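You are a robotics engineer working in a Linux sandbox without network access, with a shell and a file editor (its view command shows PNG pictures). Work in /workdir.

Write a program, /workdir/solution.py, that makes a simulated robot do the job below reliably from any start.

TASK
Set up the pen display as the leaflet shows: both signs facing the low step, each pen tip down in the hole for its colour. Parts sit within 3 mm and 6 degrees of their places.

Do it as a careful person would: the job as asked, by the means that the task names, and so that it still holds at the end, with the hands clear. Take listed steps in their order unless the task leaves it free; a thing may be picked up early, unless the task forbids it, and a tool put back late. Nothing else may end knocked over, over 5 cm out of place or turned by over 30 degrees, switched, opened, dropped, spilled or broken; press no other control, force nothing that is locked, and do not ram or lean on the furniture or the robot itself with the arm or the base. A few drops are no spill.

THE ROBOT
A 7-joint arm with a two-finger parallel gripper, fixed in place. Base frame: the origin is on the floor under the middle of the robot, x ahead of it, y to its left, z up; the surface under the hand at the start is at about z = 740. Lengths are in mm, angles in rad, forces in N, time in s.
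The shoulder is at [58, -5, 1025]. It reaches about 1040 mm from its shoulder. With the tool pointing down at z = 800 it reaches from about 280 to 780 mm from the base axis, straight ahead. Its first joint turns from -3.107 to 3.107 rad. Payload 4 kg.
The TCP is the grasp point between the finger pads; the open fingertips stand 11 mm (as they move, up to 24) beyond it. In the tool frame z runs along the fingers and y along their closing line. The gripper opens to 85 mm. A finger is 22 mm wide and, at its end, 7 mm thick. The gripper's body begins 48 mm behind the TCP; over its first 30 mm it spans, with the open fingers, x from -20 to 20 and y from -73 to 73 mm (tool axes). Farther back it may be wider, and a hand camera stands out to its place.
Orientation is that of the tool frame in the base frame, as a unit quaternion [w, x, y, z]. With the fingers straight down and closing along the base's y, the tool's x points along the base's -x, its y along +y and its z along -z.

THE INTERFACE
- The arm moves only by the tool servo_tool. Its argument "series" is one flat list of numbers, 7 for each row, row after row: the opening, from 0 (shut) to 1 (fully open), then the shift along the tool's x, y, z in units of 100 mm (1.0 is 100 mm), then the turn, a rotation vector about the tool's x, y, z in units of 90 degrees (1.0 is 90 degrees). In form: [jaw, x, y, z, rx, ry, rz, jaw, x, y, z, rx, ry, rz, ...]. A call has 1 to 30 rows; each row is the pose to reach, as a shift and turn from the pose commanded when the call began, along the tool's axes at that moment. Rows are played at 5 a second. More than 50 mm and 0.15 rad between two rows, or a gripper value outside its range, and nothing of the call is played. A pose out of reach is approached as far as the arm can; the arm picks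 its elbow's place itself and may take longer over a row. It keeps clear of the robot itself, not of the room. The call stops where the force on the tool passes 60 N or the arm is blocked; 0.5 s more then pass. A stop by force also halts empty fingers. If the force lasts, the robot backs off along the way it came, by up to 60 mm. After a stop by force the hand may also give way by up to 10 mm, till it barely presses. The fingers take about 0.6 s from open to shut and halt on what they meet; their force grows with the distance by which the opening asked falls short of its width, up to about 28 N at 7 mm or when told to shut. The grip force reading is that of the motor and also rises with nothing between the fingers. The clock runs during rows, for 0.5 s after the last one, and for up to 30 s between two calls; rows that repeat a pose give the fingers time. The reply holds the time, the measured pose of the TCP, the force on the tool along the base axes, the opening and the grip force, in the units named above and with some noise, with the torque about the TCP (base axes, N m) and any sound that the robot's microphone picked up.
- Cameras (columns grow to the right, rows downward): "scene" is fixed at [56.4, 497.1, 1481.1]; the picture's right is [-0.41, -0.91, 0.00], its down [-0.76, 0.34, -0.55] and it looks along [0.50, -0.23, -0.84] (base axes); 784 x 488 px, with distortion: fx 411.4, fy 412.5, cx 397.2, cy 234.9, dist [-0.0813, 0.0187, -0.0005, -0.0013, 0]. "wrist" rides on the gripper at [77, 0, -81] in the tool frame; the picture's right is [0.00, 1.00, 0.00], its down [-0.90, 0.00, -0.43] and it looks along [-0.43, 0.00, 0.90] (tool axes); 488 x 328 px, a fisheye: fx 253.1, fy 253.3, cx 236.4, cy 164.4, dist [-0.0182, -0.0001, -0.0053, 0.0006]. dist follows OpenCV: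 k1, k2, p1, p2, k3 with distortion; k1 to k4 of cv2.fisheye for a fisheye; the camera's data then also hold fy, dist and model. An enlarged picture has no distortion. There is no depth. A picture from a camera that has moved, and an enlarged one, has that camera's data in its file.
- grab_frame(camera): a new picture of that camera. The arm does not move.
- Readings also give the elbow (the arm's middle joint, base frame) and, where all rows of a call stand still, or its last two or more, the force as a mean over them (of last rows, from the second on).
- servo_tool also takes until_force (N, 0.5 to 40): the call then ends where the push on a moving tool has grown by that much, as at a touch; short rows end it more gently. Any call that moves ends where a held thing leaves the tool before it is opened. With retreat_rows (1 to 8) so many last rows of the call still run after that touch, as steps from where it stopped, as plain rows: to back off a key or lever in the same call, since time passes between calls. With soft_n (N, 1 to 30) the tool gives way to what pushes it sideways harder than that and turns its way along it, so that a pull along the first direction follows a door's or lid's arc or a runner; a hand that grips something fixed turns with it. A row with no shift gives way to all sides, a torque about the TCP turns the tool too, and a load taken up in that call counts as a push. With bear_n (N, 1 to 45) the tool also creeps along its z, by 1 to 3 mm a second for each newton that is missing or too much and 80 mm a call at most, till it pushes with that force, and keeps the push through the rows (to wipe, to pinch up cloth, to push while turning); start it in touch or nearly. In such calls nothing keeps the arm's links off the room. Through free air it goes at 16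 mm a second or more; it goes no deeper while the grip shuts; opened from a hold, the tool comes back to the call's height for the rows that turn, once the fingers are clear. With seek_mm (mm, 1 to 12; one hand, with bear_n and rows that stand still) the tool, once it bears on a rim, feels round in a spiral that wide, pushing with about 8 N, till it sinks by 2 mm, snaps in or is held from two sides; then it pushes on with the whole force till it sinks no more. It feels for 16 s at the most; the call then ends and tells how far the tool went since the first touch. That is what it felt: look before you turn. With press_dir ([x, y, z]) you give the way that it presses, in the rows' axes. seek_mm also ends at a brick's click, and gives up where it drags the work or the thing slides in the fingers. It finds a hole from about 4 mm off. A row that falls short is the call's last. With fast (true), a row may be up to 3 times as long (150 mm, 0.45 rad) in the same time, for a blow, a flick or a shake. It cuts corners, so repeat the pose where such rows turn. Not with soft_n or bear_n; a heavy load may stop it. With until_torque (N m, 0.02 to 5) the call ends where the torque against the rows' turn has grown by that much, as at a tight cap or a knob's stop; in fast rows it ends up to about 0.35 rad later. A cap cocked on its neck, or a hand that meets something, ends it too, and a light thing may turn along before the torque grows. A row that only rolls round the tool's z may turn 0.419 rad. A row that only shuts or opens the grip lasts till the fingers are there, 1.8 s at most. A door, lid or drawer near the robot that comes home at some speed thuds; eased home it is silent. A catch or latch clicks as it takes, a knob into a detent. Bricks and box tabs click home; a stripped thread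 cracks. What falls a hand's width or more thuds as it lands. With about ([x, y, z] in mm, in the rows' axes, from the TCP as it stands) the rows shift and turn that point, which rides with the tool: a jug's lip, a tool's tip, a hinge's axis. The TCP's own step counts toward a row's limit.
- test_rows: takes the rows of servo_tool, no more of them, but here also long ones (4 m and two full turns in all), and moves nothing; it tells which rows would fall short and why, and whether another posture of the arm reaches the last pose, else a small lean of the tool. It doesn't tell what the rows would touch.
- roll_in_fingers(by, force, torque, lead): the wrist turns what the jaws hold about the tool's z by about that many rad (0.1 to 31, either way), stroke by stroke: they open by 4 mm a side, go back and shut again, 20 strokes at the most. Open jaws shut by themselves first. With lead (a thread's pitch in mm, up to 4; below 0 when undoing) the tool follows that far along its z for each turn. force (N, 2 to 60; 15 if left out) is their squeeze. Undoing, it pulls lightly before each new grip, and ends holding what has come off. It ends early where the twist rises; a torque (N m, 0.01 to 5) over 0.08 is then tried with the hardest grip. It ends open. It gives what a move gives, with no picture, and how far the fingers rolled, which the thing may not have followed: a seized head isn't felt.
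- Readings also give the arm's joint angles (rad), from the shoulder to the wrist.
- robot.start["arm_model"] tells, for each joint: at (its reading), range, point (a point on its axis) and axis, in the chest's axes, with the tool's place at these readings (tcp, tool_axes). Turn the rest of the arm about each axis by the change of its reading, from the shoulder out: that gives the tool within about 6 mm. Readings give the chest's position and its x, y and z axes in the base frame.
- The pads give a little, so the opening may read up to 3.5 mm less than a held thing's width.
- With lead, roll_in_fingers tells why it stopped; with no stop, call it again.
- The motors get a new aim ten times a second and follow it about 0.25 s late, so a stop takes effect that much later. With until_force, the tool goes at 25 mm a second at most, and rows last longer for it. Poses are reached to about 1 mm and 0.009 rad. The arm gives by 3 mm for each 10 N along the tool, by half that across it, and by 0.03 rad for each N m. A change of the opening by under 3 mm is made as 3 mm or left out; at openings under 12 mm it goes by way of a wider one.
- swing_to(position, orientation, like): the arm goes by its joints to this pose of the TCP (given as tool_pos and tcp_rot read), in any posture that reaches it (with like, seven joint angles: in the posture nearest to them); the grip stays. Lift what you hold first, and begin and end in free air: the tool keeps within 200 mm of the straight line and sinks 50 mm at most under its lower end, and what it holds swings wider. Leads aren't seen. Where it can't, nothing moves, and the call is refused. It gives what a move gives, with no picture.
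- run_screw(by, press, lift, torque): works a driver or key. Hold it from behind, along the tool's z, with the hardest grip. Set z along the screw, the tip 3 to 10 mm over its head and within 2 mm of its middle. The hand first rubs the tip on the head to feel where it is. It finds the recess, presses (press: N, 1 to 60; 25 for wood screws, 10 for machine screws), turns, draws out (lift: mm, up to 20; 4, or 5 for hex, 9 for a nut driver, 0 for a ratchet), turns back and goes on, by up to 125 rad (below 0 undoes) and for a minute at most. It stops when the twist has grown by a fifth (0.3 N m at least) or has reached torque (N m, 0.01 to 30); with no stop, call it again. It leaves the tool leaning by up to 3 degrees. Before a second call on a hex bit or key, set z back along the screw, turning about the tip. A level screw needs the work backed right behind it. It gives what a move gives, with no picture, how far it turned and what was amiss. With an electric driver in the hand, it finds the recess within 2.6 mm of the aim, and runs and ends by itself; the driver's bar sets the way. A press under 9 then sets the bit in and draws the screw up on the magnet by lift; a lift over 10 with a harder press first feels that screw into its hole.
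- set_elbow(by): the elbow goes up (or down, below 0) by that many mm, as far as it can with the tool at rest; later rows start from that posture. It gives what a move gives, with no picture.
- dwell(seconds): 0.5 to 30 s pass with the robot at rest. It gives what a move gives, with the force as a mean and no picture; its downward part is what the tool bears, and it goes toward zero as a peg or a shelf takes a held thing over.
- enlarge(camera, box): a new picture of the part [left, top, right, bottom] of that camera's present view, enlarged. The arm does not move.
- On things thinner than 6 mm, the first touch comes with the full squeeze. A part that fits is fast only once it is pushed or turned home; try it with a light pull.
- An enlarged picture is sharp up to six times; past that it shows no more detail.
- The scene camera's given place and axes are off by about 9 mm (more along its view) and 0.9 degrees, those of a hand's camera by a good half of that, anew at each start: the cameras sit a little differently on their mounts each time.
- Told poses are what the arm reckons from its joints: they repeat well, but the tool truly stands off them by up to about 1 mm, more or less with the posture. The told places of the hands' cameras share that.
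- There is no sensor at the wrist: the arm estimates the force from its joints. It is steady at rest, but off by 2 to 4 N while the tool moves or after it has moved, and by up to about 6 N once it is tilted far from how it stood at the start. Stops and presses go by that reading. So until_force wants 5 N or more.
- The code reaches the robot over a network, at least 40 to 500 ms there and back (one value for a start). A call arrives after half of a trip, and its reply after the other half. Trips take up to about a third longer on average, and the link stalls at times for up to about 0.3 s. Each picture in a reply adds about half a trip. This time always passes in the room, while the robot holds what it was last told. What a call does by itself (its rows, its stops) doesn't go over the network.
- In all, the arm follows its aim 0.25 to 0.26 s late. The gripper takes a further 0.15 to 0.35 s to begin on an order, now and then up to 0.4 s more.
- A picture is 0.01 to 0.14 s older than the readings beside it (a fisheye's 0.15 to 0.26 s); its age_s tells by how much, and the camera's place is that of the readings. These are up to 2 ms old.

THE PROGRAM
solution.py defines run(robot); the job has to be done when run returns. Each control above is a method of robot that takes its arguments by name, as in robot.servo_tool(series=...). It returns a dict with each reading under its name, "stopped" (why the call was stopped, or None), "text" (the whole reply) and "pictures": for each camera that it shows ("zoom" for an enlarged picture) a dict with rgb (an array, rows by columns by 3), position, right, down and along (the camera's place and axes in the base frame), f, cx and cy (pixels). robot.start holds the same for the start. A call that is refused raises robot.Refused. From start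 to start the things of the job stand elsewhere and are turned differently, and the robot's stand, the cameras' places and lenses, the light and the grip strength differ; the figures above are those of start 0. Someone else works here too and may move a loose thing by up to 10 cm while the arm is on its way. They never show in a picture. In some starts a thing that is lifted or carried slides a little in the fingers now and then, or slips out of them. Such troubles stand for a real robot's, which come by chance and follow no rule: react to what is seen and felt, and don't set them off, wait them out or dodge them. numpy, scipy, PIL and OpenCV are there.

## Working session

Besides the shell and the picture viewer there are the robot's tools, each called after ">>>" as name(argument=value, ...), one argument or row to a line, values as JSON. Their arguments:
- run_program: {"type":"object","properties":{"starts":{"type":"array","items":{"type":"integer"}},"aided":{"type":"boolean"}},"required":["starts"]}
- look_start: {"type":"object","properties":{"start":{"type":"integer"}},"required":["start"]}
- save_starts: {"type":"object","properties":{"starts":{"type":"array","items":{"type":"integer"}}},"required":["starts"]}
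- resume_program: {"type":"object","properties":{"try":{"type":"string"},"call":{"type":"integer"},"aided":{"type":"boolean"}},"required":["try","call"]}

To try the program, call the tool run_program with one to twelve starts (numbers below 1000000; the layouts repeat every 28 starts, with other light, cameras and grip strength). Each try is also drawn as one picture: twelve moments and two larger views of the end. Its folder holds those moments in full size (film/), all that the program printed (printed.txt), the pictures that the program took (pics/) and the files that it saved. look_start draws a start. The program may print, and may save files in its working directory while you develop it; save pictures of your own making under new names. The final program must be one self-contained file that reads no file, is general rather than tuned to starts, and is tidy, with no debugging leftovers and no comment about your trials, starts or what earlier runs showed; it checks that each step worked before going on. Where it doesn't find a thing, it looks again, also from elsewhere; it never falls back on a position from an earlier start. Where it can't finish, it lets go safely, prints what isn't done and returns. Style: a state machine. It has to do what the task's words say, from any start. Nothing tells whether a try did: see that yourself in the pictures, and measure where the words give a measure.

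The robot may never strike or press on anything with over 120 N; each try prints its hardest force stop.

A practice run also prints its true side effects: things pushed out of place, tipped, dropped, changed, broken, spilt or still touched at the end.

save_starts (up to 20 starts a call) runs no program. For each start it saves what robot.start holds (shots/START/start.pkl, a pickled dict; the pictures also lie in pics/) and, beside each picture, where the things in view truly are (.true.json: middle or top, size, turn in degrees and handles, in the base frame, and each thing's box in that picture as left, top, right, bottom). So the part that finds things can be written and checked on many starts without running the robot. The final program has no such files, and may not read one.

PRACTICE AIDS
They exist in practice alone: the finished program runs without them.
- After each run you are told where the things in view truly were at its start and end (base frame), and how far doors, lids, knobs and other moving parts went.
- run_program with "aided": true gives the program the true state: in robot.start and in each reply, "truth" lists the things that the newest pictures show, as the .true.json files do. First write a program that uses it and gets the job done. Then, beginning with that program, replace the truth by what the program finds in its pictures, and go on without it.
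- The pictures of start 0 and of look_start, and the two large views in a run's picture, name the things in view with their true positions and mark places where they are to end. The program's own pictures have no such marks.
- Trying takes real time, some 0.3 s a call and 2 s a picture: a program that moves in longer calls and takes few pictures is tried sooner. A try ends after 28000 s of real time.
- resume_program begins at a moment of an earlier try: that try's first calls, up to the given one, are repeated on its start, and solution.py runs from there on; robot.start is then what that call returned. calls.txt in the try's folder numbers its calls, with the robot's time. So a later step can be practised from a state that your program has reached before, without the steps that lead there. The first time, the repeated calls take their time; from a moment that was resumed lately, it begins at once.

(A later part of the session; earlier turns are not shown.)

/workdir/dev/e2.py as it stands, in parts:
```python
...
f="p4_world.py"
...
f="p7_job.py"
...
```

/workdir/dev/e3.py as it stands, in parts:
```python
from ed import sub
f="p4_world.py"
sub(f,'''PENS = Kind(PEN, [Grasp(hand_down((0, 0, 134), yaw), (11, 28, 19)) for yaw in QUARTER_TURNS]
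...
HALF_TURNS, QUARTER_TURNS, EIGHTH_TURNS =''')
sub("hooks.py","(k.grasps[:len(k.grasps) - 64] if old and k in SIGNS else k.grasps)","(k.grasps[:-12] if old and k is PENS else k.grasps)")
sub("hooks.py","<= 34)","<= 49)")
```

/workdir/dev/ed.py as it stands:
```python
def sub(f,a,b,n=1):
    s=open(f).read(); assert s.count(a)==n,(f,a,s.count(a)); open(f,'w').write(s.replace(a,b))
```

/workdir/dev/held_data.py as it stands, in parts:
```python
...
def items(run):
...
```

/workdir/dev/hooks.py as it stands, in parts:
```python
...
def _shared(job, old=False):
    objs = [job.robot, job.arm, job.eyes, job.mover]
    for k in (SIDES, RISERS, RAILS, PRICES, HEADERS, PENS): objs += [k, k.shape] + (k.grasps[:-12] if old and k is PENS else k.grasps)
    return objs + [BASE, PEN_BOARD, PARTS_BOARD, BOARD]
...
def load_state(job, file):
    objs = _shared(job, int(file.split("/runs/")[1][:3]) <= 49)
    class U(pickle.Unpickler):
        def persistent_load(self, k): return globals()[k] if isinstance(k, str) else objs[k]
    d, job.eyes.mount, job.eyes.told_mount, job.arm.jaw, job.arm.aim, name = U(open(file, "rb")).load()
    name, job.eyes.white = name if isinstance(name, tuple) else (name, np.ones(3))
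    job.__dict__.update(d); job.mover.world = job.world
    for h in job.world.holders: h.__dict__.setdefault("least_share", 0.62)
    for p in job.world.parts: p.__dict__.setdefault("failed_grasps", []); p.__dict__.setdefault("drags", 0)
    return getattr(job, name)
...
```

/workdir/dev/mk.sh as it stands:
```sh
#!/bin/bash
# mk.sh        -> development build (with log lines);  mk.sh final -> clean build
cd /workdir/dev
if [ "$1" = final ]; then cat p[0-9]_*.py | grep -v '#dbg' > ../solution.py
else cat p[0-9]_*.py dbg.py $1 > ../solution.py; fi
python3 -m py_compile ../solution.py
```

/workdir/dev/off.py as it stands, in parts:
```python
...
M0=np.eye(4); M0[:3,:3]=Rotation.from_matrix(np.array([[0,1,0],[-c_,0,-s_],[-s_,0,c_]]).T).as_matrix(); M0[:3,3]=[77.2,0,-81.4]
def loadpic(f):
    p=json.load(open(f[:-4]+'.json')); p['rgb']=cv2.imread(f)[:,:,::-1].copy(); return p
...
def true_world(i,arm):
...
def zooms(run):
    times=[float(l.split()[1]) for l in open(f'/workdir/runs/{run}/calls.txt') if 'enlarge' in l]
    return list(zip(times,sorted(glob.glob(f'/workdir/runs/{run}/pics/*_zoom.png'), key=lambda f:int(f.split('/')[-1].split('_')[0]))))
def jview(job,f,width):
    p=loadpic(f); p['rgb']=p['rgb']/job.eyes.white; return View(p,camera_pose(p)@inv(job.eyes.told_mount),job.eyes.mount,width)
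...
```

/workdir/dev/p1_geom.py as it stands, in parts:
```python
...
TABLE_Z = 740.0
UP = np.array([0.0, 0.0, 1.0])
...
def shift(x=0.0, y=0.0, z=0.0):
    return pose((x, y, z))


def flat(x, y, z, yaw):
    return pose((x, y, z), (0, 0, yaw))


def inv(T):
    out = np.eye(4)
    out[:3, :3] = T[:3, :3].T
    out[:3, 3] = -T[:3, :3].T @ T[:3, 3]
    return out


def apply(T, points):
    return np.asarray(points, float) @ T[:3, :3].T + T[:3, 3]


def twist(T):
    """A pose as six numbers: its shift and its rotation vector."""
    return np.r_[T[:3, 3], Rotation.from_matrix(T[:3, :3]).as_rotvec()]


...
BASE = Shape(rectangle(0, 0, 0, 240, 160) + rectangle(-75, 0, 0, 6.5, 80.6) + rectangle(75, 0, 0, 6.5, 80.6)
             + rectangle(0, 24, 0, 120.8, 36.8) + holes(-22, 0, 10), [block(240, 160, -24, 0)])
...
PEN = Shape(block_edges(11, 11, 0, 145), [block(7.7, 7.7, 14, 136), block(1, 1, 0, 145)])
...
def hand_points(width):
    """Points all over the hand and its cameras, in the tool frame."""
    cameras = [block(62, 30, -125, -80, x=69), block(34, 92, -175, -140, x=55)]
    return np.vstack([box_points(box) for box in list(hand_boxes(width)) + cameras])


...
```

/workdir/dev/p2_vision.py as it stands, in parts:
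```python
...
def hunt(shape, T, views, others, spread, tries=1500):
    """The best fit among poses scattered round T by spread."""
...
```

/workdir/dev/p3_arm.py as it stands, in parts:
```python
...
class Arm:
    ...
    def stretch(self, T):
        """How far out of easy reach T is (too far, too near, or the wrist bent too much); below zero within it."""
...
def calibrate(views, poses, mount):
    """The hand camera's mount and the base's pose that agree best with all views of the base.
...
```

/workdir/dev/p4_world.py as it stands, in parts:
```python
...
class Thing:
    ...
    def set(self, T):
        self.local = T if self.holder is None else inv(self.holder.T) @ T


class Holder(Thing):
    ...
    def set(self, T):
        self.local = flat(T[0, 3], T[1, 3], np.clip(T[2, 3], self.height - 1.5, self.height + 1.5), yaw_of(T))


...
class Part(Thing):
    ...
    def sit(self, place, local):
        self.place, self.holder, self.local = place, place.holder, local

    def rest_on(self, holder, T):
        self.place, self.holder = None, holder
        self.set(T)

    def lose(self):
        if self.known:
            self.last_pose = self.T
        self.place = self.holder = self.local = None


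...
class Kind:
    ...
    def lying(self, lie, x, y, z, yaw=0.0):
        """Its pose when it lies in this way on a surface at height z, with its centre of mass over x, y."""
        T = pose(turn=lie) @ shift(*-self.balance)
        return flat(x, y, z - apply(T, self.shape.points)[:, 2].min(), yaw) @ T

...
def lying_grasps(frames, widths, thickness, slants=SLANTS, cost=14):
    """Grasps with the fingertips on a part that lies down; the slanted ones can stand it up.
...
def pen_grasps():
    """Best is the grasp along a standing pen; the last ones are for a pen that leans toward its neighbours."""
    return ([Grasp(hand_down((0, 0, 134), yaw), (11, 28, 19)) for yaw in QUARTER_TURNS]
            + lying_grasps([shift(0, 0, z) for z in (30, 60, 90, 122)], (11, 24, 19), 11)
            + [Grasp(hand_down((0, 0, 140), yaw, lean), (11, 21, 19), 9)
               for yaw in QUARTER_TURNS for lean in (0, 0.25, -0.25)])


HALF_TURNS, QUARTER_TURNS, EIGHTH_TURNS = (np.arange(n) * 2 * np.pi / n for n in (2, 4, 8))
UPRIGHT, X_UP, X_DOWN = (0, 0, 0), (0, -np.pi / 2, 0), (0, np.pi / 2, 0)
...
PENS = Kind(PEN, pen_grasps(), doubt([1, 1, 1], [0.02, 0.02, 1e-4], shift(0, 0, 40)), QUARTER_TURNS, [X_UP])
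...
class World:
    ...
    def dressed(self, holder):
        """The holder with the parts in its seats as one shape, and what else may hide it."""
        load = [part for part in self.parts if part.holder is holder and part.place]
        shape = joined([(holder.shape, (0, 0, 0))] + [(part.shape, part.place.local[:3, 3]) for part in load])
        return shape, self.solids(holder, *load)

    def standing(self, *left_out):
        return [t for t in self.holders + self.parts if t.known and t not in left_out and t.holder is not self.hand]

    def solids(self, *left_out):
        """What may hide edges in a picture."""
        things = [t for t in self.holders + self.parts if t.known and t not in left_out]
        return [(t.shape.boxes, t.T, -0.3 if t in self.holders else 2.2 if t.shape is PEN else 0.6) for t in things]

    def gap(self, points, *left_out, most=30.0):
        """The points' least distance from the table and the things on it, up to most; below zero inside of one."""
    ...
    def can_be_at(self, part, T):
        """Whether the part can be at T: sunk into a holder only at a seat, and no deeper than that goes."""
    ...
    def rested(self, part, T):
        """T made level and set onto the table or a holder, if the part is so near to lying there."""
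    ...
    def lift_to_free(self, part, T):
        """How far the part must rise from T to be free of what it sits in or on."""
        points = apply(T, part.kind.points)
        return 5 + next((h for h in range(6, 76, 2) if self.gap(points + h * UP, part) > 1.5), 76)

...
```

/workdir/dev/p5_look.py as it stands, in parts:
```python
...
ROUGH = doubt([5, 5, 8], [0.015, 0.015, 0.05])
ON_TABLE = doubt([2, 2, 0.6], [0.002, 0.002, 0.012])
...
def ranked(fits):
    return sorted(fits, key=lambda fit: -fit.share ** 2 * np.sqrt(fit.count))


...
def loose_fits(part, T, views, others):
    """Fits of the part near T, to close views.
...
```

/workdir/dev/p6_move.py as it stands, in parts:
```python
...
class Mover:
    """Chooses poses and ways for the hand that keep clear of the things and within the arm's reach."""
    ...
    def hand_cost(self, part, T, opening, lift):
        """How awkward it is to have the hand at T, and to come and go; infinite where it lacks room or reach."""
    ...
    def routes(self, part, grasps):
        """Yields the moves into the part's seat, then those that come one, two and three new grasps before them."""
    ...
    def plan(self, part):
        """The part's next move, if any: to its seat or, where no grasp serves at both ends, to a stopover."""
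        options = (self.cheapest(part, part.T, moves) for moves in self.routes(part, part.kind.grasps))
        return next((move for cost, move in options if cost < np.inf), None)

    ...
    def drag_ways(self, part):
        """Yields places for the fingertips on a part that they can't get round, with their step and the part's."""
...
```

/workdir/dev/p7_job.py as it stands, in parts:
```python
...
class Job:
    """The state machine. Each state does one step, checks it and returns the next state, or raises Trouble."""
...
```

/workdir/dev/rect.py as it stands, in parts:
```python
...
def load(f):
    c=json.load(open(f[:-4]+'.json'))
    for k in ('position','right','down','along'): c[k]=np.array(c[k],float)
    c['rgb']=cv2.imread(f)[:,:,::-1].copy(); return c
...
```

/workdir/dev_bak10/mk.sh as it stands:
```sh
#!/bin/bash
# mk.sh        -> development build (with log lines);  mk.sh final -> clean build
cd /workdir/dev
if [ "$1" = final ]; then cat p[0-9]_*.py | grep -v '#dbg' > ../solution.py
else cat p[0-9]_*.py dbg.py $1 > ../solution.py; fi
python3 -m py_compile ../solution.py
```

View /workdir/runs/053_start1009/film.png

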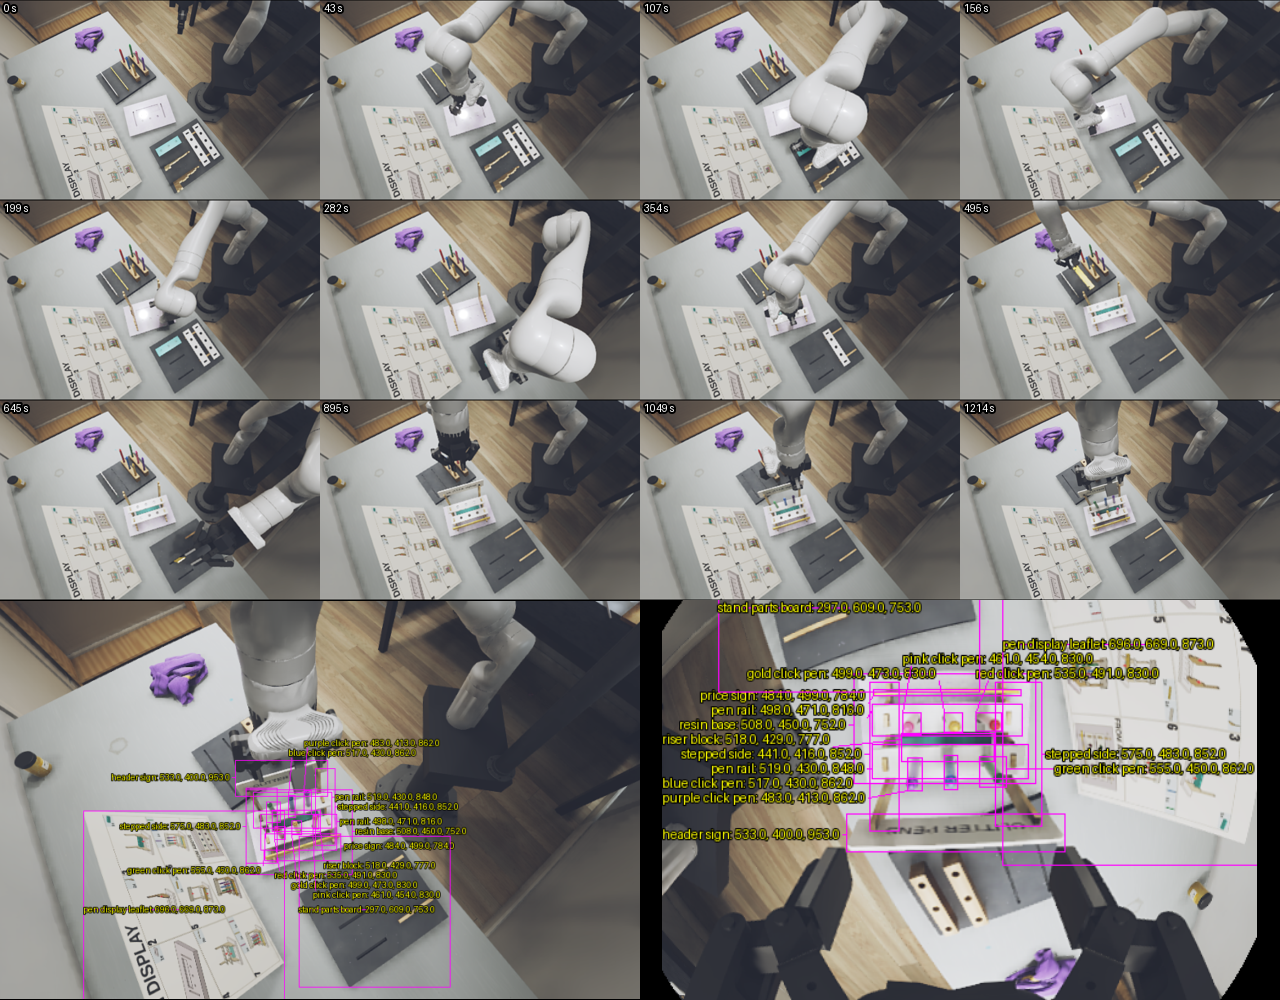

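```bash
cd /workdir/dev && cat pen_test.py; cat > t18.py <<'E'
from off import *
r=type('R',(),{})(); r.start=pickle.load(open('/workdir/shots/0/start.pkl','rb')); job=Job(r)
W,M=job.world,job.mover
W.base.set(flat(432,329,764,np.radians(-132))); W.pen_board.set(flat(661,191,758,np.radians(-49))); W.parts_board.set(flat(248,542,758,np.radians(-47)))
for p in W.parts: p.sit(p.seat,p.seat.local)
pen=W.pens[2]
for flip in (0,np.pi):
    T=PENS.lying(X_UP,0,0,TABLE_Z,np.radians(-28)+flip); T=shift(*(np.array([527,263,0])-apply(T,PEN.middle)*(1,1,0)))@T
    pen.rest_on(None,T)
    print('in base',apply(inv(W.base.T)@T,[(0,0,0),(0,0,145)]).round(0).tolist(),'gap',W.gap(apply(T,PENS.points),pen),'plan',M.plan(pen))
    for k,g in enumerate(PENS.grasps[4:44]):
        H=T@g.T; pts=apply(H,hand_points(g.opening))+1.5*UP
        gaps={t.name:round(W.gap(pts,*[o for o in W.standing() if o is not t],most=5),1) for t in W.standing(pen)}
        if abs(H[2,2])>0.85: print(k,twist(g.T)[:3].round(0),round(H[2,2],2),round(job.arm.stretch(H)),{n:v for n,v in gaps.items() if v<-1},M.hand_cost(pen,H,g.opening,10))
E
python3 t18.py | sed 's/np.float64//g' | cut -c1-190
```

```text
from off import *
import re
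def zoom_at(run,t):
    times=[float(l.split()[1]) for l in open(f'/workdir/runs/{run}/calls.txt') if 'enlarge' in l]
    zooms=sorted(glob.glob(f'/workdir/runs/{run}/pics/*_zoom.png'), key=lambda f:int(f.split('/')[-1].split('_')[0]))
    return times,zooms
def examines(run):
    """(state line, examine line, two zoom files) by counting: examine views are the last two zooms before the next state's time for single examines"""
    L=open(f'/workdir/runs/{run}/log.txt').read().split('\n'); times,zooms=zoom_at(run,0); out=[]
    for i,l in enumerate(L):
        m=re.match(r'\[(\d+)\] (search|locate) (\w+) pen',l)
        if m:
            ex=[]
            for l2 in L[i+1:]:
                if l2.startswith('['): t1=int(l2[1:l2.index(']')]); break
                if 'examine' in l2: ex.append(l2)
            z=[f for t,f in zip(times,zooms) if int(m[1])+0.9<t<=t1+0.6]
            if len(z)==2*len(ex):
                for k,e in enumerate(ex): out.append((m[1],m[3],untwist(np.array(e[e.index('[')+1:e.index(']')].split(),float)),e.split(']')[1],z[2*k:2*k+2]))
    return out
def say(T): return f"mid {apply(T,PEN.middle).round(0)} axis {T[:3,2].round(2)}"
if __name__=='__main__':
  import off; off.log=lambda *a: print(*a,end=' ')
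  for run in sys.argv[1:]:
    mount,base=run_mount(run); W=true_world(int(run.split('start')[1])%28,None); W.base.set(base)
    for p in W.parts[:7]: p.sit(p.seat,p.seat.local)
    for l in open(f'/workdir/runs/{run}/log.txt'):
        if 'spot pen board' in l: W.pen_board.set(untwist(np.array(l[l.index('[')+1:l.index(']')].split(),float)))
    for p in W.pens: p.lose()
    for t,c,T,old,z in examines(run):
        if float(old.split()[0])<0.6: continue
        p=[p for p in W.pens if p.name.startswith(c)][0]; t0=time.time()
        f=fit_loose(p,T,[wview(x,mount,22) for x in z],W.solids(p))
        print(t,c,z[0][-12:-9],'old',old.split()[0],say(T),'NEW',round(f.share,2),f.count,say(f.T),'gap',round(W.gap(apply(f.T,p.kind.points)),1),f'{time.time()-t0:.1f}s')
in base [[-32.0, 185.0, -18.0], [3.0, 44.0, -18.0]] gap -9.350000000000023 plan <off.Transfer object at 0x7f6117258670>
16 [19.  0. 30.] -1.0 -163 {'pen board': (-7.2)} inf
17 [19.  0. 60.] -1.0 -180 {'pen board': (-4.0)} inf
18 [19.  0. 90.] -1.0 -196 {'left side': (-2.0), 'header sign': (-1.7)} inf
19 [ 19.   0. 122.] -1.0 -212 {'base': (-10.8), 'left side': (-2.4), 'right side': (-1.4), 'riser': (-3.9), 'blue pen': (-3.0)} inf
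20 [19. -0. 30.] -1.0 -163 {'pen board': (-7.2)} inf
21 [19. -0. 60.] -1.0 -180 {'pen board': (-4.0), 'high rail': (-2.3), 'header sign': (-2.0), 'blue pen': (-1.8)} inf
22 [19. -0. 90.] -1.0 -196 {'left side': (-2.0), 'high rail': (-2.3), 'header sign': (-1.7), 'green pen': (-4.6), 'blue pen': (-4.0)} inf
23 [ 19.  -0. 122.] -1.0 -212 {'base': (-10.8), 'left side': (-2.4), 'right side': (-1.4), 'riser': (-3.9), 'high rail': (-2.3), 'blue pen': (-3.1), 'gold pen': (-1.7)} inf
24 [22.  0. 22.] -0.91 -75 {'pen board': (-12.6)} inf
25 [22.  0. 52.] -0.91 -96 {'pen board': (-4.2)} inf
26 [22.  0. 82.] -0.91 -117 {} 1.2412664989248476
27 [ 22.   0. 114.] -0.91 -137 {'base': (-11.9), 'left side': (-1.6)} inf
28 [22. -0. 22.] -0.91 -75 {'pen board': (-12.6)} inf
29 [22. -0. 52.] -0.91 -96 {'pen board': (-4.2)} inf
30 [22. -0. 82.] -0.91 -117 {} inf
31 [ 22.  -0. 114.] -0.91 -137 {'base': (-11.9), 'left side': (-1.6), 'blue pen': (-4.3)} inf
in base [[3.0, 44.0, -18.0], [-32.0, 185.0, -18.0]] gap -9.350000000000023 plan None
16 [19.  0. 30.] -1.0 -209 {'base': (-10.8), 'left side': (-2.3), 'high rail': (-2.3), 'green pen': (-3.9), 'blue pen': (-3.3), 'gold pen': (-1.7)} inf
17 [19.  0. 60.] -1.0 -194 {'high rail': (-2.3), 'header sign': (-1.9), 'green pen': (-3.1), 'blue pen': (-4.4)} inf
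18 [19.  0. 90.] -1.0 -177 {'pen board': (-7.2), 'high rail': (-2.3), 'header sign': (-1.9)} inf
19 [ 19.   0. 122.] -1.0 -159 {'pen board': (-7.7)} inf
20 [19. -0. 30.] -1.0 -209 {'base': (-10.8), 'left side': (-2.3), 'blue pen': (-3.1)} inf
21 [19. -0. 60.] -1.0 -194 {'header sign': (-1.6)} inf
22 [19. -0. 90.] -1.0 -177 {'pen board': (-7.2)} inf
23 [ 19.  -0. 122.] -1.0 -159 {'pen board': (-7.7)} inf
24 [22.  0. 22.] -0.91 -260 {'base': (-11.7), 'right side': (-3.0), 'riser': (-11.7), 'low rail': (-3.0), 'high rail': (-3.9), 'green pen': (-4.2), 'blue pen': (-3.2), 'gold pen': (-3.5), 'p
25 [22.  0. 52.] -0.91 -252 {'left side': (-2.8), 'right side': (-2.4), 'low rail': (-2.9), 'high rail': (-3.5), 'header sign': (-1.8), 'blue pen': (-4.1), 'gold pen': (-3.9), 'pink pen': (-
26 [22.  0. 82.] -0.91 -242 {'pen board': (-6.1), 'left side': (-2.8), 'low rail': (-2.7), 'high rail': (-2.9), 'header sign': (-2.0), 'green pen': (-4.5), 'blue pen': (-3.9), 'gold pen': (-
27 [ 22.   0. 114.] -0.91 -230 {'pen board': (-8.7), 'high rail': (-2.7), 'header sign': (-1.2), 'green pen': (-4.9), 'blue pen': (-4.2)} inf
28 [22. -0. 22.] -0.91 -260 {'base': (-11.7), 'right side': (-3.0), 'riser': (-11.7), 'high rail': (-3.9), 'header sign': (-1.8), 'green pen': (-4.2), 'blue pen': (-3.2), 'gold pen': (-4.5),
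29 [22. -0. 52.] -0.91 -252 {'left side': (-2.8), 'right side': (-2.4), 'high rail': (-3.5), 'header sign': (-1.8), 'blue pen': (-3.5)} inf
30 [22. -0. 82.] -0.91 -242 {'pen board': (-6.1), 'left side': (-2.8), 'high rail': (-2.9), 'header sign': (-2.0), 'blue pen': (-3.8)} inf
31 [ 22.  -0. 114.] -0.91 -230 {'pen board': (-8.7), 'header sign': (-1.2)} inf
```

```bash
cd /workdir/runs/053_start1003 && python3 - <<'E'
import cv2,glob
fs=sorted(glob.glob('pics/*_zoom.png'),key=lambda f:int(f.split('/')[-1].split('_')[0]))
times=[float(l.split()[1]) for l in open('calls.txt') if 'enlarge' in l]
sel=[(t,f) for t,f in zip(times,fs) if 575<t<680]
print([(t,f[5:8]) for t,f in sel])
import numpy as np
ims=[cv2.resize(cv2.imread(f),(400,300)) for t,f in sel[-9:]]
while len(ims)<9: ims.append(np.zeros((300,400,3),np.uint8))
cv2.imwrite('/workdir/dev/a.png',np.vstack([np.hstack(ims[k:k+3]) for k in (0,3,6)]))
E
```

```text
[(575.9, '286'), (586.6, '291'), (593.0, '294'), (599.7, '297'), (600.4, '298'), (619.3, '308'), (623.5, '310'), (630.5, '313'), (639.2, '318'), (643.2, '320'), (647.2, '322'), (664.8, '326'), (665.5, '327')]
```

```bash
cd /workdir/dev && sed -i 's/np.radians(-28)+flip/np.radians(62)+flip/' t18.py && python3 t18.py | sed 's/np.float64//g' | cut -c1-200
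```

```text
in base [[-85.0, 97.0, -18.0], [56.0, 132.0, -18.0]] gap 0.8025331054846561 plan None
16 [19.  0. 30.] -1.0 -151 {'base': (-3.4), 'left side': (-1.3), 'header sign': (-2.0)} inf
17 [19.  0. 60.] -1.0 -177 {'left side': (-2.3), 'header sign': (-1.3)} inf
18 [19.  0. 90.] -1.0 -202 {'pen board': (-7.2), 'header sign': (-1.9)} inf
19 [ 19.   0. 122.] -1.0 -228 {'pen board': (-7.2)} inf
20 [19. -0. 30.] -1.0 -151 {'base': (-3.4), 'left side': (-1.3)} inf
21 [19. -0. 60.] -1.0 -177 {} inf
22 [19. -0. 90.] -1.0 -202 {'pen board': (-7.2)} inf
23 [ 19.  -0. 122.] -1.0 -228 {'pen board': (-7.2)} inf
24 [22.  0. 22.] -0.91 -32 {'base': (-4.1), 'left side': (-3.0), 'high rail': (-3.5), 'header sign': (-1.8)} inf
25 [22.  0. 52.] -0.91 -59 {'left side': (-2.9), 'high rail': (-3.5), 'header sign': (-2.0)} inf
26 [22.  0. 82.] -0.91 -86 {'pen board': (-3.0), 'left side': (-2.9), 'high rail': (-3.2), 'header sign': (-2.0)} inf
27 [ 22.   0. 114.] -0.91 -114 {'pen board': (-8.5), 'left side': (-2.5), 'header sign': (-1.9)} inf
28 [22. -0. 22.] -0.91 -32 {'base': (-4.1), 'left side': (-3.0), 'high rail': (-3.5), 'header sign': (-1.9)} inf
29 [22. -0. 52.] -0.91 -59 {'left side': (-2.9), 'high rail': (-3.5), 'header sign': (-2.0)} inf
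30 [22. -0. 82.] -0.91 -86 {'pen board': (-3.0), 'left side': (-2.9), 'high rail': (-3.2), 'header sign': (-2.0)} inf
31 [ 22.  -0. 114.] -0.91 -114 {'pen board': (-8.5), 'left side': (-2.5), 'header sign': (-1.9)} inf
in base [[56.0, 132.0, -18.0], [-85.0, 97.0, -18.0]] gap 0.8025331054847129 plan <off.Transfer object at 0x7f9b3919c8a0>
16 [19.  0. 30.] -1.0 -222 {'pen board': (-7.2)} inf
17 [19.  0. 60.] -1.0 -198 {'pen board': (-5.4)} inf
18 [19.  0. 90.] -1.0 -172 {} inf
19 [ 19.   0. 122.] -1.0 -145 {'base': (-5.1), 'left side': (-1.8), 'header sign': (-1.7)} inf
20 [19. -0. 30.] -1.0 -222 {'pen board': (-7.2)} inf
21 [19. -0. 60.] -1.0 -198 {'pen board': (-5.4), 'header sign': (-1.6)} inf
22 [19. -0. 90.] -1.0 -172 {'left side': (-1.6), 'header sign': (-1.7)} inf
23 [ 19.  -0. 122.] -1.0 -145 {'base': (-5.1), 'left side': (-1.8), 'header sign': (-1.7)} inf
24 [22.  0. 22.] -0.91 -327 {'pen board': (-8.7), 'right side': (-2.7)} inf
25 [22.  0. 52.] -0.91 -306 {'pen board': (-5.5), 'right side': (-2.5)} inf
26 [22.  0. 82.] -0.91 -284 {} 1.9918635146827839
27 [ 22.   0. 114.] -0.91 -260 {'base': (-4.6), 'high rail': (-3.5)} inf
28 [22. -0. 22.] -0.91 -327 {'pen board': (-8.7), 'right side': (-2.7)} inf
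29 [22. -0. 52.] -0.91 -306 {'pen board': (-5.5), 'right side': (-2.5)} inf
30 [22. -0. 82.] -0.91 -284 {} 1.7035045926666301
31 [ 22.  -0. 114.] -0.91 -260 {'base': (-4.6), 'high rail': (-3.5)} inf
```

View /workdir/dev/a.png

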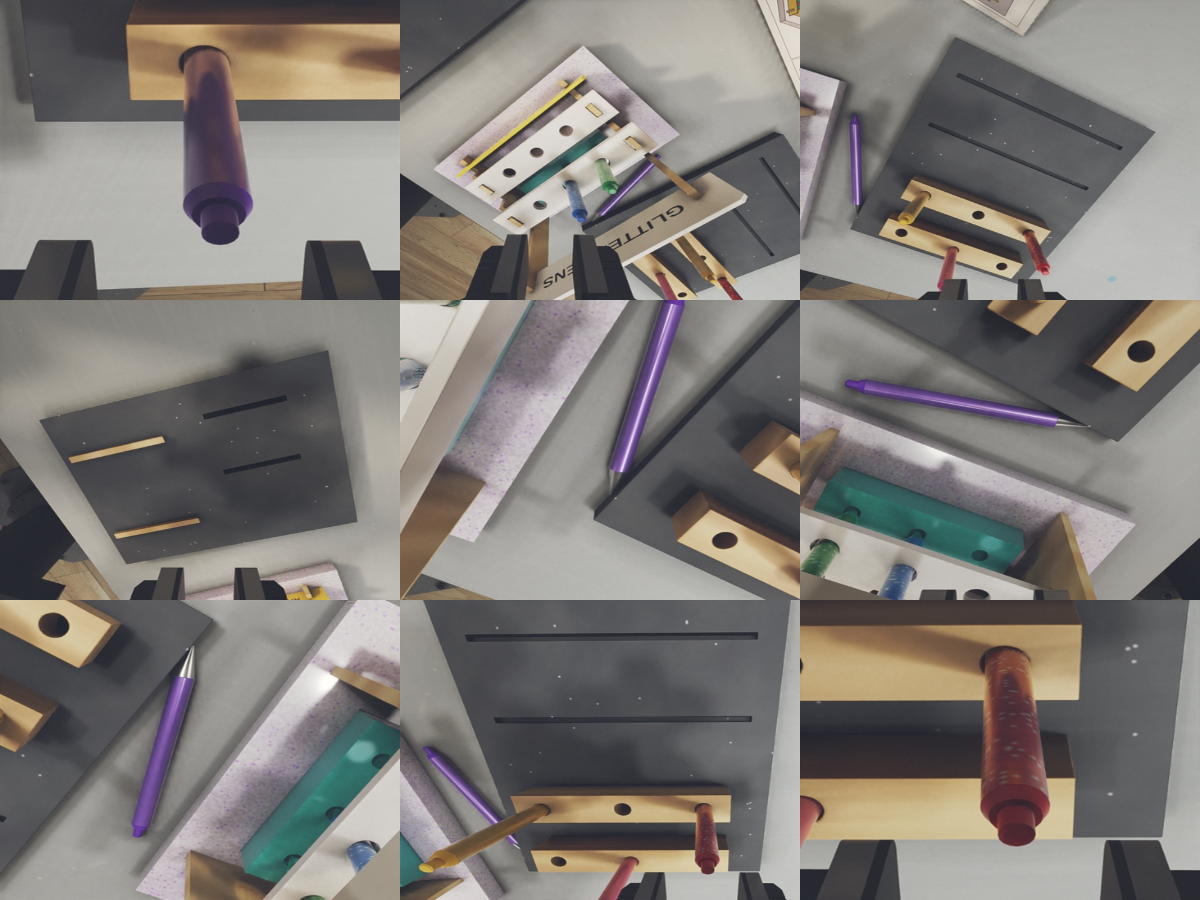

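```bash
cd /workdir/dev && cat > t19.py <<'E'
from off import *
import off
r=type('R',(),{})(); r.start=pickle.load(open('/workdir/shots/0/start.pkl','rb')); job=Job(r); arm=job.arm
rng=np.random.default_rng(int(sys.argv[1]))
base_set=list(PENS.grasps)
def rolled(zs,rolls,slants,op=19):
    return lying_grasps([flat(0,0,z,a)@shift((op/2+9)*abs(a)) for z in zs for a in rolls],(11,op,19),11,slants,22)
SETS={'narrow':rolled((45,75,105),(0,),(0.92,1.25,np.pi/2,1.9,2.25)),
      'roll15':rolled((30,52,75,98,120),(0.15,-0.15),(np.pi/2,)),
      'roll15s':rolled((45,75,105),(0.15,-0.15),(1.2,np.pi/2,1.95)),
      'ends':rolled((22,131),(0,),(0.35,0.65,1.2,np.pi/2,1.95,2.5,2.8)),
      'low':rolled((45,75,105),(0,),(0.5,2.6))}
def any_grasp(M,pen,gs):
    lift=M.world.lift_to_free(pen,pen.T)
    return any(M.hand_cost(pen,pen.T@g.T,g.opening,lift)<np.inf for g in gs)
n=0; stuck=[]; t0=time.time()
while time.time()-t0<270:
    i=int(rng.integers(28)); W=true_world(i,arm)
    if W is None: continue
    M=Mover(arm,W); k=int(rng.integers(6))
    for p in W.parts[:7]+W.pens[:k]: p.sit(p.seat,p.seat.local)
    pen=W.pens[k]; a,b=pen.T[:2,3],pen.seat.T[:2,3]
    for _ in range(12):
        xy=a+(b-a)*rng.uniform(0,1)+rng.normal(size=2)*45
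        T=None
        for z in (TABLE_Z,TABLE_Z+18,TABLE_Z+24):
            C=PENS.lying(X_UP,*xy,z,rng.uniform(0,6.28)); g=W.gap(apply(C,PENS.points),pen); 
            if g>-0.6 and W.gap(apply(C,[(0,0,60.),(0,0,90.)])-7*UP,pen)<0: T=C;break
        if T is not None: break
    if T is None: continue
    pen.rest_on(None,T); n+=1
    if any_grasp(M,pen,base_set): continue
    drag=next(M.drag_ways(pen),None) is not None
    res={s:any_grasp(M,pen,gs) for s,gs in SETS.items()}
    stuck.append((drag,res))
    if not drag: print(i,k,apply(inv(W.base.T)@T,PEN.middle).round(0),apply(inv(W.pen_board.T)@T,PEN.middle).round(0),[s for s in res if res[s]],flush=True)
nd=[r for d,r in stuck if not d]
print('n',n,'no grasp',len(stuck),'no drag either',len(nd),{s:sum(r[s] for r in nd) for s in SETS},'any',sum(any(r.values()) for r in nd),'| of all without grasp',{s:sum(r[s] for d,r in stuck) for s in SETS})
E
(python3 t19.py 1 > /tmp/m1.txt 2>&1 &) ; python3 t19.py 2 > /tmp/m2.txt 2>&1; sleep 20; tail -22 /tmp/m1.txt; tail -22 /tmp/m2.txt
```

```text
5 0 [-246.  -95.   -0.] [-39. -76.   6.] []
0 4 [  40. -216.   -0.] [-43. -64.   6.] []
0 2 [ 97. -10.   6.] [-238.   25.   12.] ['ends']
21 5 [ -10. -103.  -18.] [-160.    8.  -12.] ['narrow', 'roll15', 'roll15s']
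7 2 [-81.  75.   6.] [-170. -104.   12.] ['roll15', 'roll15s', 'ends']
5 2 [-115.   18.    6.] [-211.  -57.   12.] []
18 1 [ -1. 393.  -0.] [ 90. -67.   6.] ['ends']
20 0 [ 31. 210.  -0.] [-37. -65.   6.] []
24 1 [133. 190.  -0.] [-50. -71.   6.] []
14 1 [144. 213.  -0.] [-54. -75.   6.] ['ends']
1 3 [-34. -20.   6.] [-284.   74.   12.] []
23 4 [ 28.  86. -18.] [-164. -100.  -12.] []
17 5 [-96.  12.   6.] [-183.   59.   12.] []
12 2 [-127. -211.   -0.] [-34. -13.   6.] []
8 2 [ 255. -143.  -18.] [ -47. -159.  -12.] ['roll15s', 'ends']
5 5 [-55. -68.   6.] [-190.   45.   12.] ['ends']
11 2 [  0. -22.   6.] [-273.  -85.   12.] []
26 1 [ -1. -37.   6.] [-182.  -83.   12.] []
21 1 [  6. -34.   6.] [-226.   32.   12.] []
16 4 [ 56.  95. -18.] [-193. -129.  -12.] []
5 2 [-212. -150.   -0.] [-22. -13.   6.] []
n 260 no grasp 41 no drag either 23 {'narrow': 1, 'roll15': 3, 'roll15s': 4, 'ends': 6, 'low': 0} any 8 | of all without grasp {'narrow': 4, 'roll15': 10, 'roll15s': 10, 'ends': 14, 'low': 0}
20 2 [ 61. 106. -18.] [-144.  -81.  -12.] []
26 1 [  -3. -212.   -0.] [ -8. -70.   6.] []
14 3 [ 14. 105. -18.] [-179.   38.  -12.] ['roll15', 'roll15s']
0 0 [-74. -37.   6.] [-238. -148.   12.] []
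2 2 [-310.    4.   -0.] [  8. -68.   6.] []
6 1 [-146.   52.  -18.] [-127.  -22.  -12.] []
24 1 [126. 201.  -0.] [-41. -61.   6.] []
21 2 [   3. -295.   -0.] [32. -3.  6.] []
2 2 [-109.   -4.    6.] [-193.  -68.   12.] ['ends']
20 0 [-15.  75.   6.] [-165.   -0.   12.] []
15 2 [101. -94. -18.] [-136.  101.  -12.] []
20 4 [-58. 104. -18.] [-130.   38.  -12.] []
3 2 [ 92. 254.  -0.] [-43.  -9.   6.] ['ends']
27 3 [  -7. -248.   -0.] [-8. -5.  6.] ['roll15', 'roll15s', 'ends']
3 0 [ 4. 78.  6.] [-239.    3.   12.] []
24 4 [ 21. 100. -18.] [-173.    3.  -12.] ['roll15', 'roll15s']
18 1 [-36.  73.   6.] [-226.  -10.   12.] ['ends']
8 2 [280.  21.  -0.] [-5.  1.  6.] ['ends']
7 3 [21. 70.  6.] [-262. -151.   12.] []
24 1 [150. 244.  -0.] [  7. -68.   6.] []
16 5 [13. 69.  6.] [-226.  -92.   12.] []
n 282 no grasp 43 no drag either 25 {'narrow': 0, 'roll15': 3, 'roll15s': 3, 'ends': 7, 'low': 0} any 9 | of all without grasp {'narrow': 5, 'roll15': 10, 'roll15s': 11, 'ends': 14, 'low': 0}
```

```bash
cd /workdir/dev && cat > t20.py <<'E'
from off import *
r=type('R',(),{})(); r.start=pickle.load(open('/workdir/shots/0/start.pkl','rb')); job=Job(r)
W,M=job.world,job.mover
W.base.set(flat(432,329,764,np.radians(-132))); W.pen_board.set(flat(661,191,758,np.radians(-49))); W.parts_board.set(flat(248,542,758,np.radians(-47)))
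for p in W.parts: p.sit(p.seat,p.seat.local)
for p,s in zip(W.pens[3:],(5,3,1)): p.sit(W.rests[PENS][s],W.rests[PENS][s].local)
pen=W.pens[2]; base=list(PENS.grasps)
def rolled(zs,rolls,slants,op=19):
    return lying_grasps([flat(0,0,z,a)@shift((op/2+9)*abs(a)) for z in zs for a in rolls],(11,op,19),11,slants,22)
SETS={'base':[], 'roll':rolled((45,75,105),(0.15,-0.15),(np.pi/2,)), 'roll5':rolled((30,52,75,98,120),(0.15,-0.15),(np.pi/2,)),
 'roll+0':rolled((45,75,105),(0,0.15,-0.15),(np.pi/2,)),'roll+0 s':rolled((45,75,105),(0,0.15,-0.15),(np.pi/2,2.0))}
for name,extra in SETS.items():
    rng=np.random.default_rng(0); ok=0; PENS.grasps=base+extra; t0=time.time()
    for n in range(12):
        T=PENS.lying(X_UP,0,0,TABLE_Z,np.radians(242+rng.normal())); T=shift(*(np.array([527,263,0])+rng.normal(size=3)*(1.2,1.2,0)-apply(T,PEN.middle)*(1,1,0)))@T
        pen.rest_on(None,T); ok+=M.plan(pen) is not None
    print(name,ok,'of 12',round((time.time()-t0)/12,1),'s a plan')
E
python3 t20.py
```

```text
base 12 of 12 2.6 s a plan
roll 12 of 12 1.0 s a plan
roll5 12 of 12 1.1 s a plan
roll+0 12 of 12 1.0 s a plan
roll+0 s 12 of 12 1.0 s a plan
```

```bash
cd /workdir/dev && awk '$2>574 && $2<700' ../runs/053_start1003/calls.txt | awk '{printf "%s:%s:%s ", $1,$2,substr($4,1,5)}'; echo; cat > t21.py <<'E'
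from off import *
import off
run='053_start1003'
r=type('R',(),{})(); r.start=pickle.load(open('/workdir/shots/0/start.pkl','rb')); r.start['pictures']['wrist']=loadpic(f'/workdir/runs/{run}/pics/000_wrist.png')
job=Job(r); job.eyes.told_mount=M0.copy(); job.eyes.mount=M0.copy()
W,M=job.world,job.mover
W.base.set(flat(432,329,764,np.radians(-132))); W.pen_board.set(flat(661,191,758,np.radians(-49))); W.parts_board.set(flat(248,542,758,np.radians(-47)))
Z=zooms(run)
views=[jview(job,f,85) for t,f in Z[:6]]
poses=[hunt(BASE,W.base.T,[v],[],2*ROUGH).T for v in views]
mount,T,res=calibrate(views,poses,M0); print(twist(inv(M0)@mount),twist(T),res); job.eyes.mount=mount; W.base.set(T)
for p in W.parts[:9]: p.sit(p.seat,p.seat.local)
for p,s in zip(W.pens[3:],(5,3,1)): p.sit(W.rests[PENS][s],W.rests[PENS][s].local)
pen=W.pens[2]; pen.lose()
pick=lambda n:[f for t,f in Z if f'/{n}_' in f][0]
shape,others=W.dressed(W.pen_board); fit=hunt(shape,W.pen_board.T,[jview(job,pick(294),22)],others,ON_TABLE); print('board',twist(inv(W.pen_board.T)@fit.T),fit.share); W.pen_board.set(fit.T)
views=[jview(job,pick(n),22) for n in (308,310,313)]
for yaw in (62,242):
    T=PENS.lying(X_UP,0,0,TABLE_Z,np.radians(yaw)); T=shift(*(np.array([527,263,0])-apply(T,PEN.middle)*(1,1,0)))@T
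    for f in loose_fits(pen,T,views,W.solids(pen)):
        R=W.rested(pen,f.T); pen.rest_on(None,R)
        print(yaw,round(f.share,2),f.count,apply(inv(W.base.T)@R,[(0,0,0),(0,0,145)]).round(1).tolist(),W.can_be_at(pen,R),round(W.gap(apply(R,PENS.points),pen),1),W.lift_to_free(pen,R),M.plan(pen) is not None)
        pen.lose()
pickle.dump((mount,W.base.T,W.pen_board.T),open('/tmp/w1003.pkl','wb'))
E
python3 t21.py
```

```text
246:575.7:servo 247:575.9:enlar 248:578.0:servo 249:582.2:servo 250:583.9:servo 251:586.4:servo 252:586.6:enlar 253:591.4:servo 254:592.9:servo 255:593.0:enlar 256:597.6:servo 257:599.5:servo 258:599.7:enlar 259:600.4:enlar 260:602.1:servo 261:604.4:servo 262:606.5:servo 263:608.6:servo 264:612.8:servo 265:614.5:servo 266:616.6:servo 267:619.1:servo 268:619.3:enlar 269:623.3:servo 270:623.5:enlar 271:629.0:servo 272:630.3:servo 273:630.5:enlar 274:635.2:servo 275:635.4:grab_ 276:639.0:servo 277:639.2:enlar 278:643.0:servo 279:643.2:enlar 280:647.0:servo 281:647.2:enlar 282:661.0:servo 283:662.7:servo 284:664.6:servo 285:664.8:enlar 286:665.5:enlar 287:667.3:servo 288:669.6:servo 289:671.3:servo 290:673.4:servo 291:678.2:servo 292:680.3:servo 293:682.5:servo 294:682.8:enlar 295:686.9:servo 296:687.1:enlar 297:689.2:servo 298:693.5:servo 299:695.1:servo 300:697.6:servo 301:697.8:enlar 
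[ 0.964 -1.189  7.148  0.001 -0.003 -0.   ] [431.352 329.517 764.007   0.     -0.     -2.311] 0.35663938352384505
board [0. 0. 0. 0. 0. 0.] 0.0
62 0.63 137 [[-104.7, 93.4, -18.3], [36.0, 128.4, -18.3]] True 1.9 11 False
62 0.71 155 [[54.6, 134.4, -16.1], [-85.6, 97.5, -18.9]] True -0.0 19 True
242 0.71 156 [[54.5, 134.3, -16.4], [-85.7, 97.6, -18.2]] True 0.1 19 True
242 0.63 137 [[-104.6, 93.3, -18.2], [36.0, 128.4, -18.2]] True 1.9 11 False
```

```bash
cd /workdir/dev && sed -i 's/pick(294)/pick(310)/; s/(308,310,313)/(318,320,322)/' t21.py && python3 t21.py
```

```text
[ 0.964 -1.189  7.148  0.001 -0.003 -0.   ] [431.352 329.517 764.007   0.     -0.     -2.311] 0.35663938352384505
board [-0.496  0.634  0.248  0.001  0.     0.005] 0.8992537313432836
62 0.88 324 [[-102.1, 93.4, -15.3], [38.3, 129.5, -15.3]] True 4.9 11 True
62 1.03 374 [[55.4, 134.0, -18.0], [-85.0, 97.7, -14.4]] True 0.4 21 True
242 1.03 376 [[54.9, 133.9, -15.4], [-85.5, 97.5, -16.0]] True 0.6 17 True
242 0.89 324 [[-103.6, 93.0, -16.0], [36.8, 129.1, -16.0]] True 4.1 11 True
```

>>> save_starts(
  starts=[1003],
)

```text
shots/1003: start.pkl, pics/000_scene.true.json, pics/000_wrist.true.json
```

```bash
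cd /workdir/dev && sed -i "s#shots/0/start.pkl#shots/1003/start.pkl#" t21.py && cat >> t21.py <<'E'
print(job.arm.shoulder,job.arm.links,job.arm.most_bend)
T=PENS.lying(X_UP,0,0,TABLE_Z,np.radians(242)); T=shift(*(np.array([527,263,0])-apply(T,PEN.middle)*(1,1,0)))@T
f=ranked(loose_fits(pen,T,views,W.solids(pen)))[0]; R=W.rested(pen,f.T); pen.rest_on(None,R)
lift=W.lift_to_free(pen,R); print('lift',lift)
print('feasible picks',[(k,round(c,1)) for k,g in enumerate(PENS.grasps) if (c:=M.hand_cost(pen,R@g.T,g.opening,lift))<np.inf])
for n,moves in enumerate(M.routes(pen,PENS.grasps)): print(n,sorted(PENS.grasps.index(m.grasp) for m in moves))
E
python3 t21.py
```

```text
[ 0.964 -1.189  7.148  0.001 -0.003 -0.   ] [431.352 329.517 764.007   0.     -0.     -2.311] 0.35663938352384505
board [-0.496  0.634  0.248  0.001  0.     0.005] 0.8992537313432836
62 0.88 324 [[-102.1, 93.4, -15.3], [38.3, 129.5, -15.3]] True 4.9 11 True
62 1.03 374 [[55.4, 134.0, -18.0], [-85.0, 97.7, -14.4]] True 0.4 21 True
242 1.03 376 [[54.9, 133.9, -15.4], [-85.5, 97.5, -16.0]] True 0.6 17 True
242 0.89 324 [[-103.6, 93.0, -16.0], [36.8, 129.1, -16.0]] True 4.1 11 True
[  60.     0.1 1024.9] (np.float64(420.8212565923922), np.float64(314.50655001128354)) 1.94204
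lift 17
feasible picks [(30, np.float64(2.0)), (34, np.float64(1.8))]
0 [0, 1, 2, 3, 6, 7, 10, 11, 14, 15, 18, 19, 44, 45, 46, 47, 48, 49, 50, 51, 52, 53, 54, 55]
1 [0, 1, 2, 3, 4, 5, 6, 7, 9, 10, 11, 12, 13, 14, 15, 16, 17, 18, 19, 20, 21, 22, 23, 24, 25, 26, 27, 31, 35, 44, 45, 46, 47, 48, 49, 50, 51, 52, 53, 54, 55]
2 [0, 1, 2, 3, 4, 5, 6, 7, 9, 10, 11, 12, 13, 14, 15, 16, 17, 18, 19, 20, 21, 22, 23, 24, 25, 26, 27, 28, 29, 30, 31, 32, 33, 34, 35, 36, 37, 38, 39, 40, 41, 42, 43, 44, 45, 46, 47, 48, 49, 50, 51, 52, 53, 54, 55]
3 [0, 1, 2, 3, 4, 5, 6, 7, 9, 10, 11, 12, 13, 14, 15, 16, 17, 18, 19, 20, 21, 22, 23, 24, 25, 26, 27, 28, 29, 30, 31, 32, 33, 34, 35, 36, 37, 38, 39, 40, 41, 42, 43, 44, 45, 46, 47, 48, 49, 50, 51, 52, 53, 54, 55]
```

```bash
cd /workdir/dev && python3 - <<'E'
from ed import sub
sub('p4_world.py','''    """Best is the grasp along a standing pen; the last ones are for a pen that leans toward its neighbours."""
''','''    """Best is the grasp along a standing pen. The last ones tip the hand away from what a pen stands or lies beside."""
    rolled = [flat(0, 0, z, roll) for z in (30, 52, 75, 98, 120) for roll in (0.15, -0.15)]
''',1)
sub('p4_world.py','''               for yaw in QUARTER_TURNS for lean in (0, 0.25, -0.25)])
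''','''               for yaw in QUARTER_TURNS for lean in (0, 0.25, -0.25)]
            + lying_grasps(rolled, (11, 19, 19), 5.4, [np.pi / 2], 22))
''',1)
sub('hooks.py','(k.grasps[:-12] if old and k is PENS else k.grasps)','(k.grasps[:old] if old and k is PENS else k.grasps)',1)
sub('hooks.py','objs = _shared(job, int(file.split("/runs/")[1][:3]) <= 49)','n = int(file.split("/runs/")[1][:3]); objs = _shared(job, 44 if n <= 49 else 56 if n <= 53 else 0)',1)
E
awk 'length>120' p4_world.py; ./mk.sh && python3 t21.py | tail -6 | cut -c1-250; cat faults.txt | head -c 600
```

```text
lift 17
feasible picks [(30, np.float64(2.0)), (34, np.float64(1.8)), (62, np.float64(0.4)), (72, np.float64(0.1))]
0 [0, 1, 2, 3, 6, 7, 10, 11, 14, 15, 18, 19, 44, 45, 46, 47, 48, 49, 50, 51, 52, 53, 54, 55]
1 [0, 1, 2, 3, 4, 5, 6, 7, 9, 10, 11, 12, 13, 14, 15, 16, 17, 18, 19, 20, 21, 22, 23, 24, 25, 26, 27, 31, 35, 44, 45, 46, 47, 48, 49, 50, 51, 52, 53, 54, 55, 56, 57, 58, 59, 60, 61, 62, 63, 64, 65, 66, 67, 68, 69, 70, 71, 72, 73, 74, 75]
2 [0, 1, 2, 3, 4, 5, 6, 7, 9, 10, 11, 12, 13, 14, 15, 16, 17, 18, 19, 20, 21, 22, 23, 24, 25, 26, 27, 28, 29, 30, 31, 32, 33, 34, 35, 36, 37, 38, 39, 40, 41, 42, 43, 44, 45, 46, 47, 48, 49, 50, 51, 52, 53, 54, 55, 56, 57, 58, 59, 60, 61, 62, 63, 64, 
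3 [0, 1, 2, 3, 4, 5, 6, 7, 9, 10, 11, 12, 13, 14, 15, 16, 17, 18, 19, 20, 21, 22, 23, 24, 25, 26, 27, 28, 29, 30, 31, 32, 33, 34, 35, 36, 37, 38, 39, 40, 41, 42, 43, 44, 45, 46, 47, 48, 49, 50, 51, 52, 53, 54, 55, 56, 57, 58, 59, 60, 61, 62, 63, 64, 
{109: {"until": 5},
 117: {"price sign": (30,), "header sign": (30,), "until": 5},
 118: {"price sign": (50,), "header sign": (50,), "until": 5},
 119: {"price sign": (70,), "header sign": (70,), "until": 5},
 120: {"price sign": (0,.12), "header sign": (0,.1), "until": 5},
 121: {"price sign": (0,.18), "header sign": (0,.15), "until": 5},
 122: {"price sign": (40,), "header sign": (60,), "until": 5},
}
```

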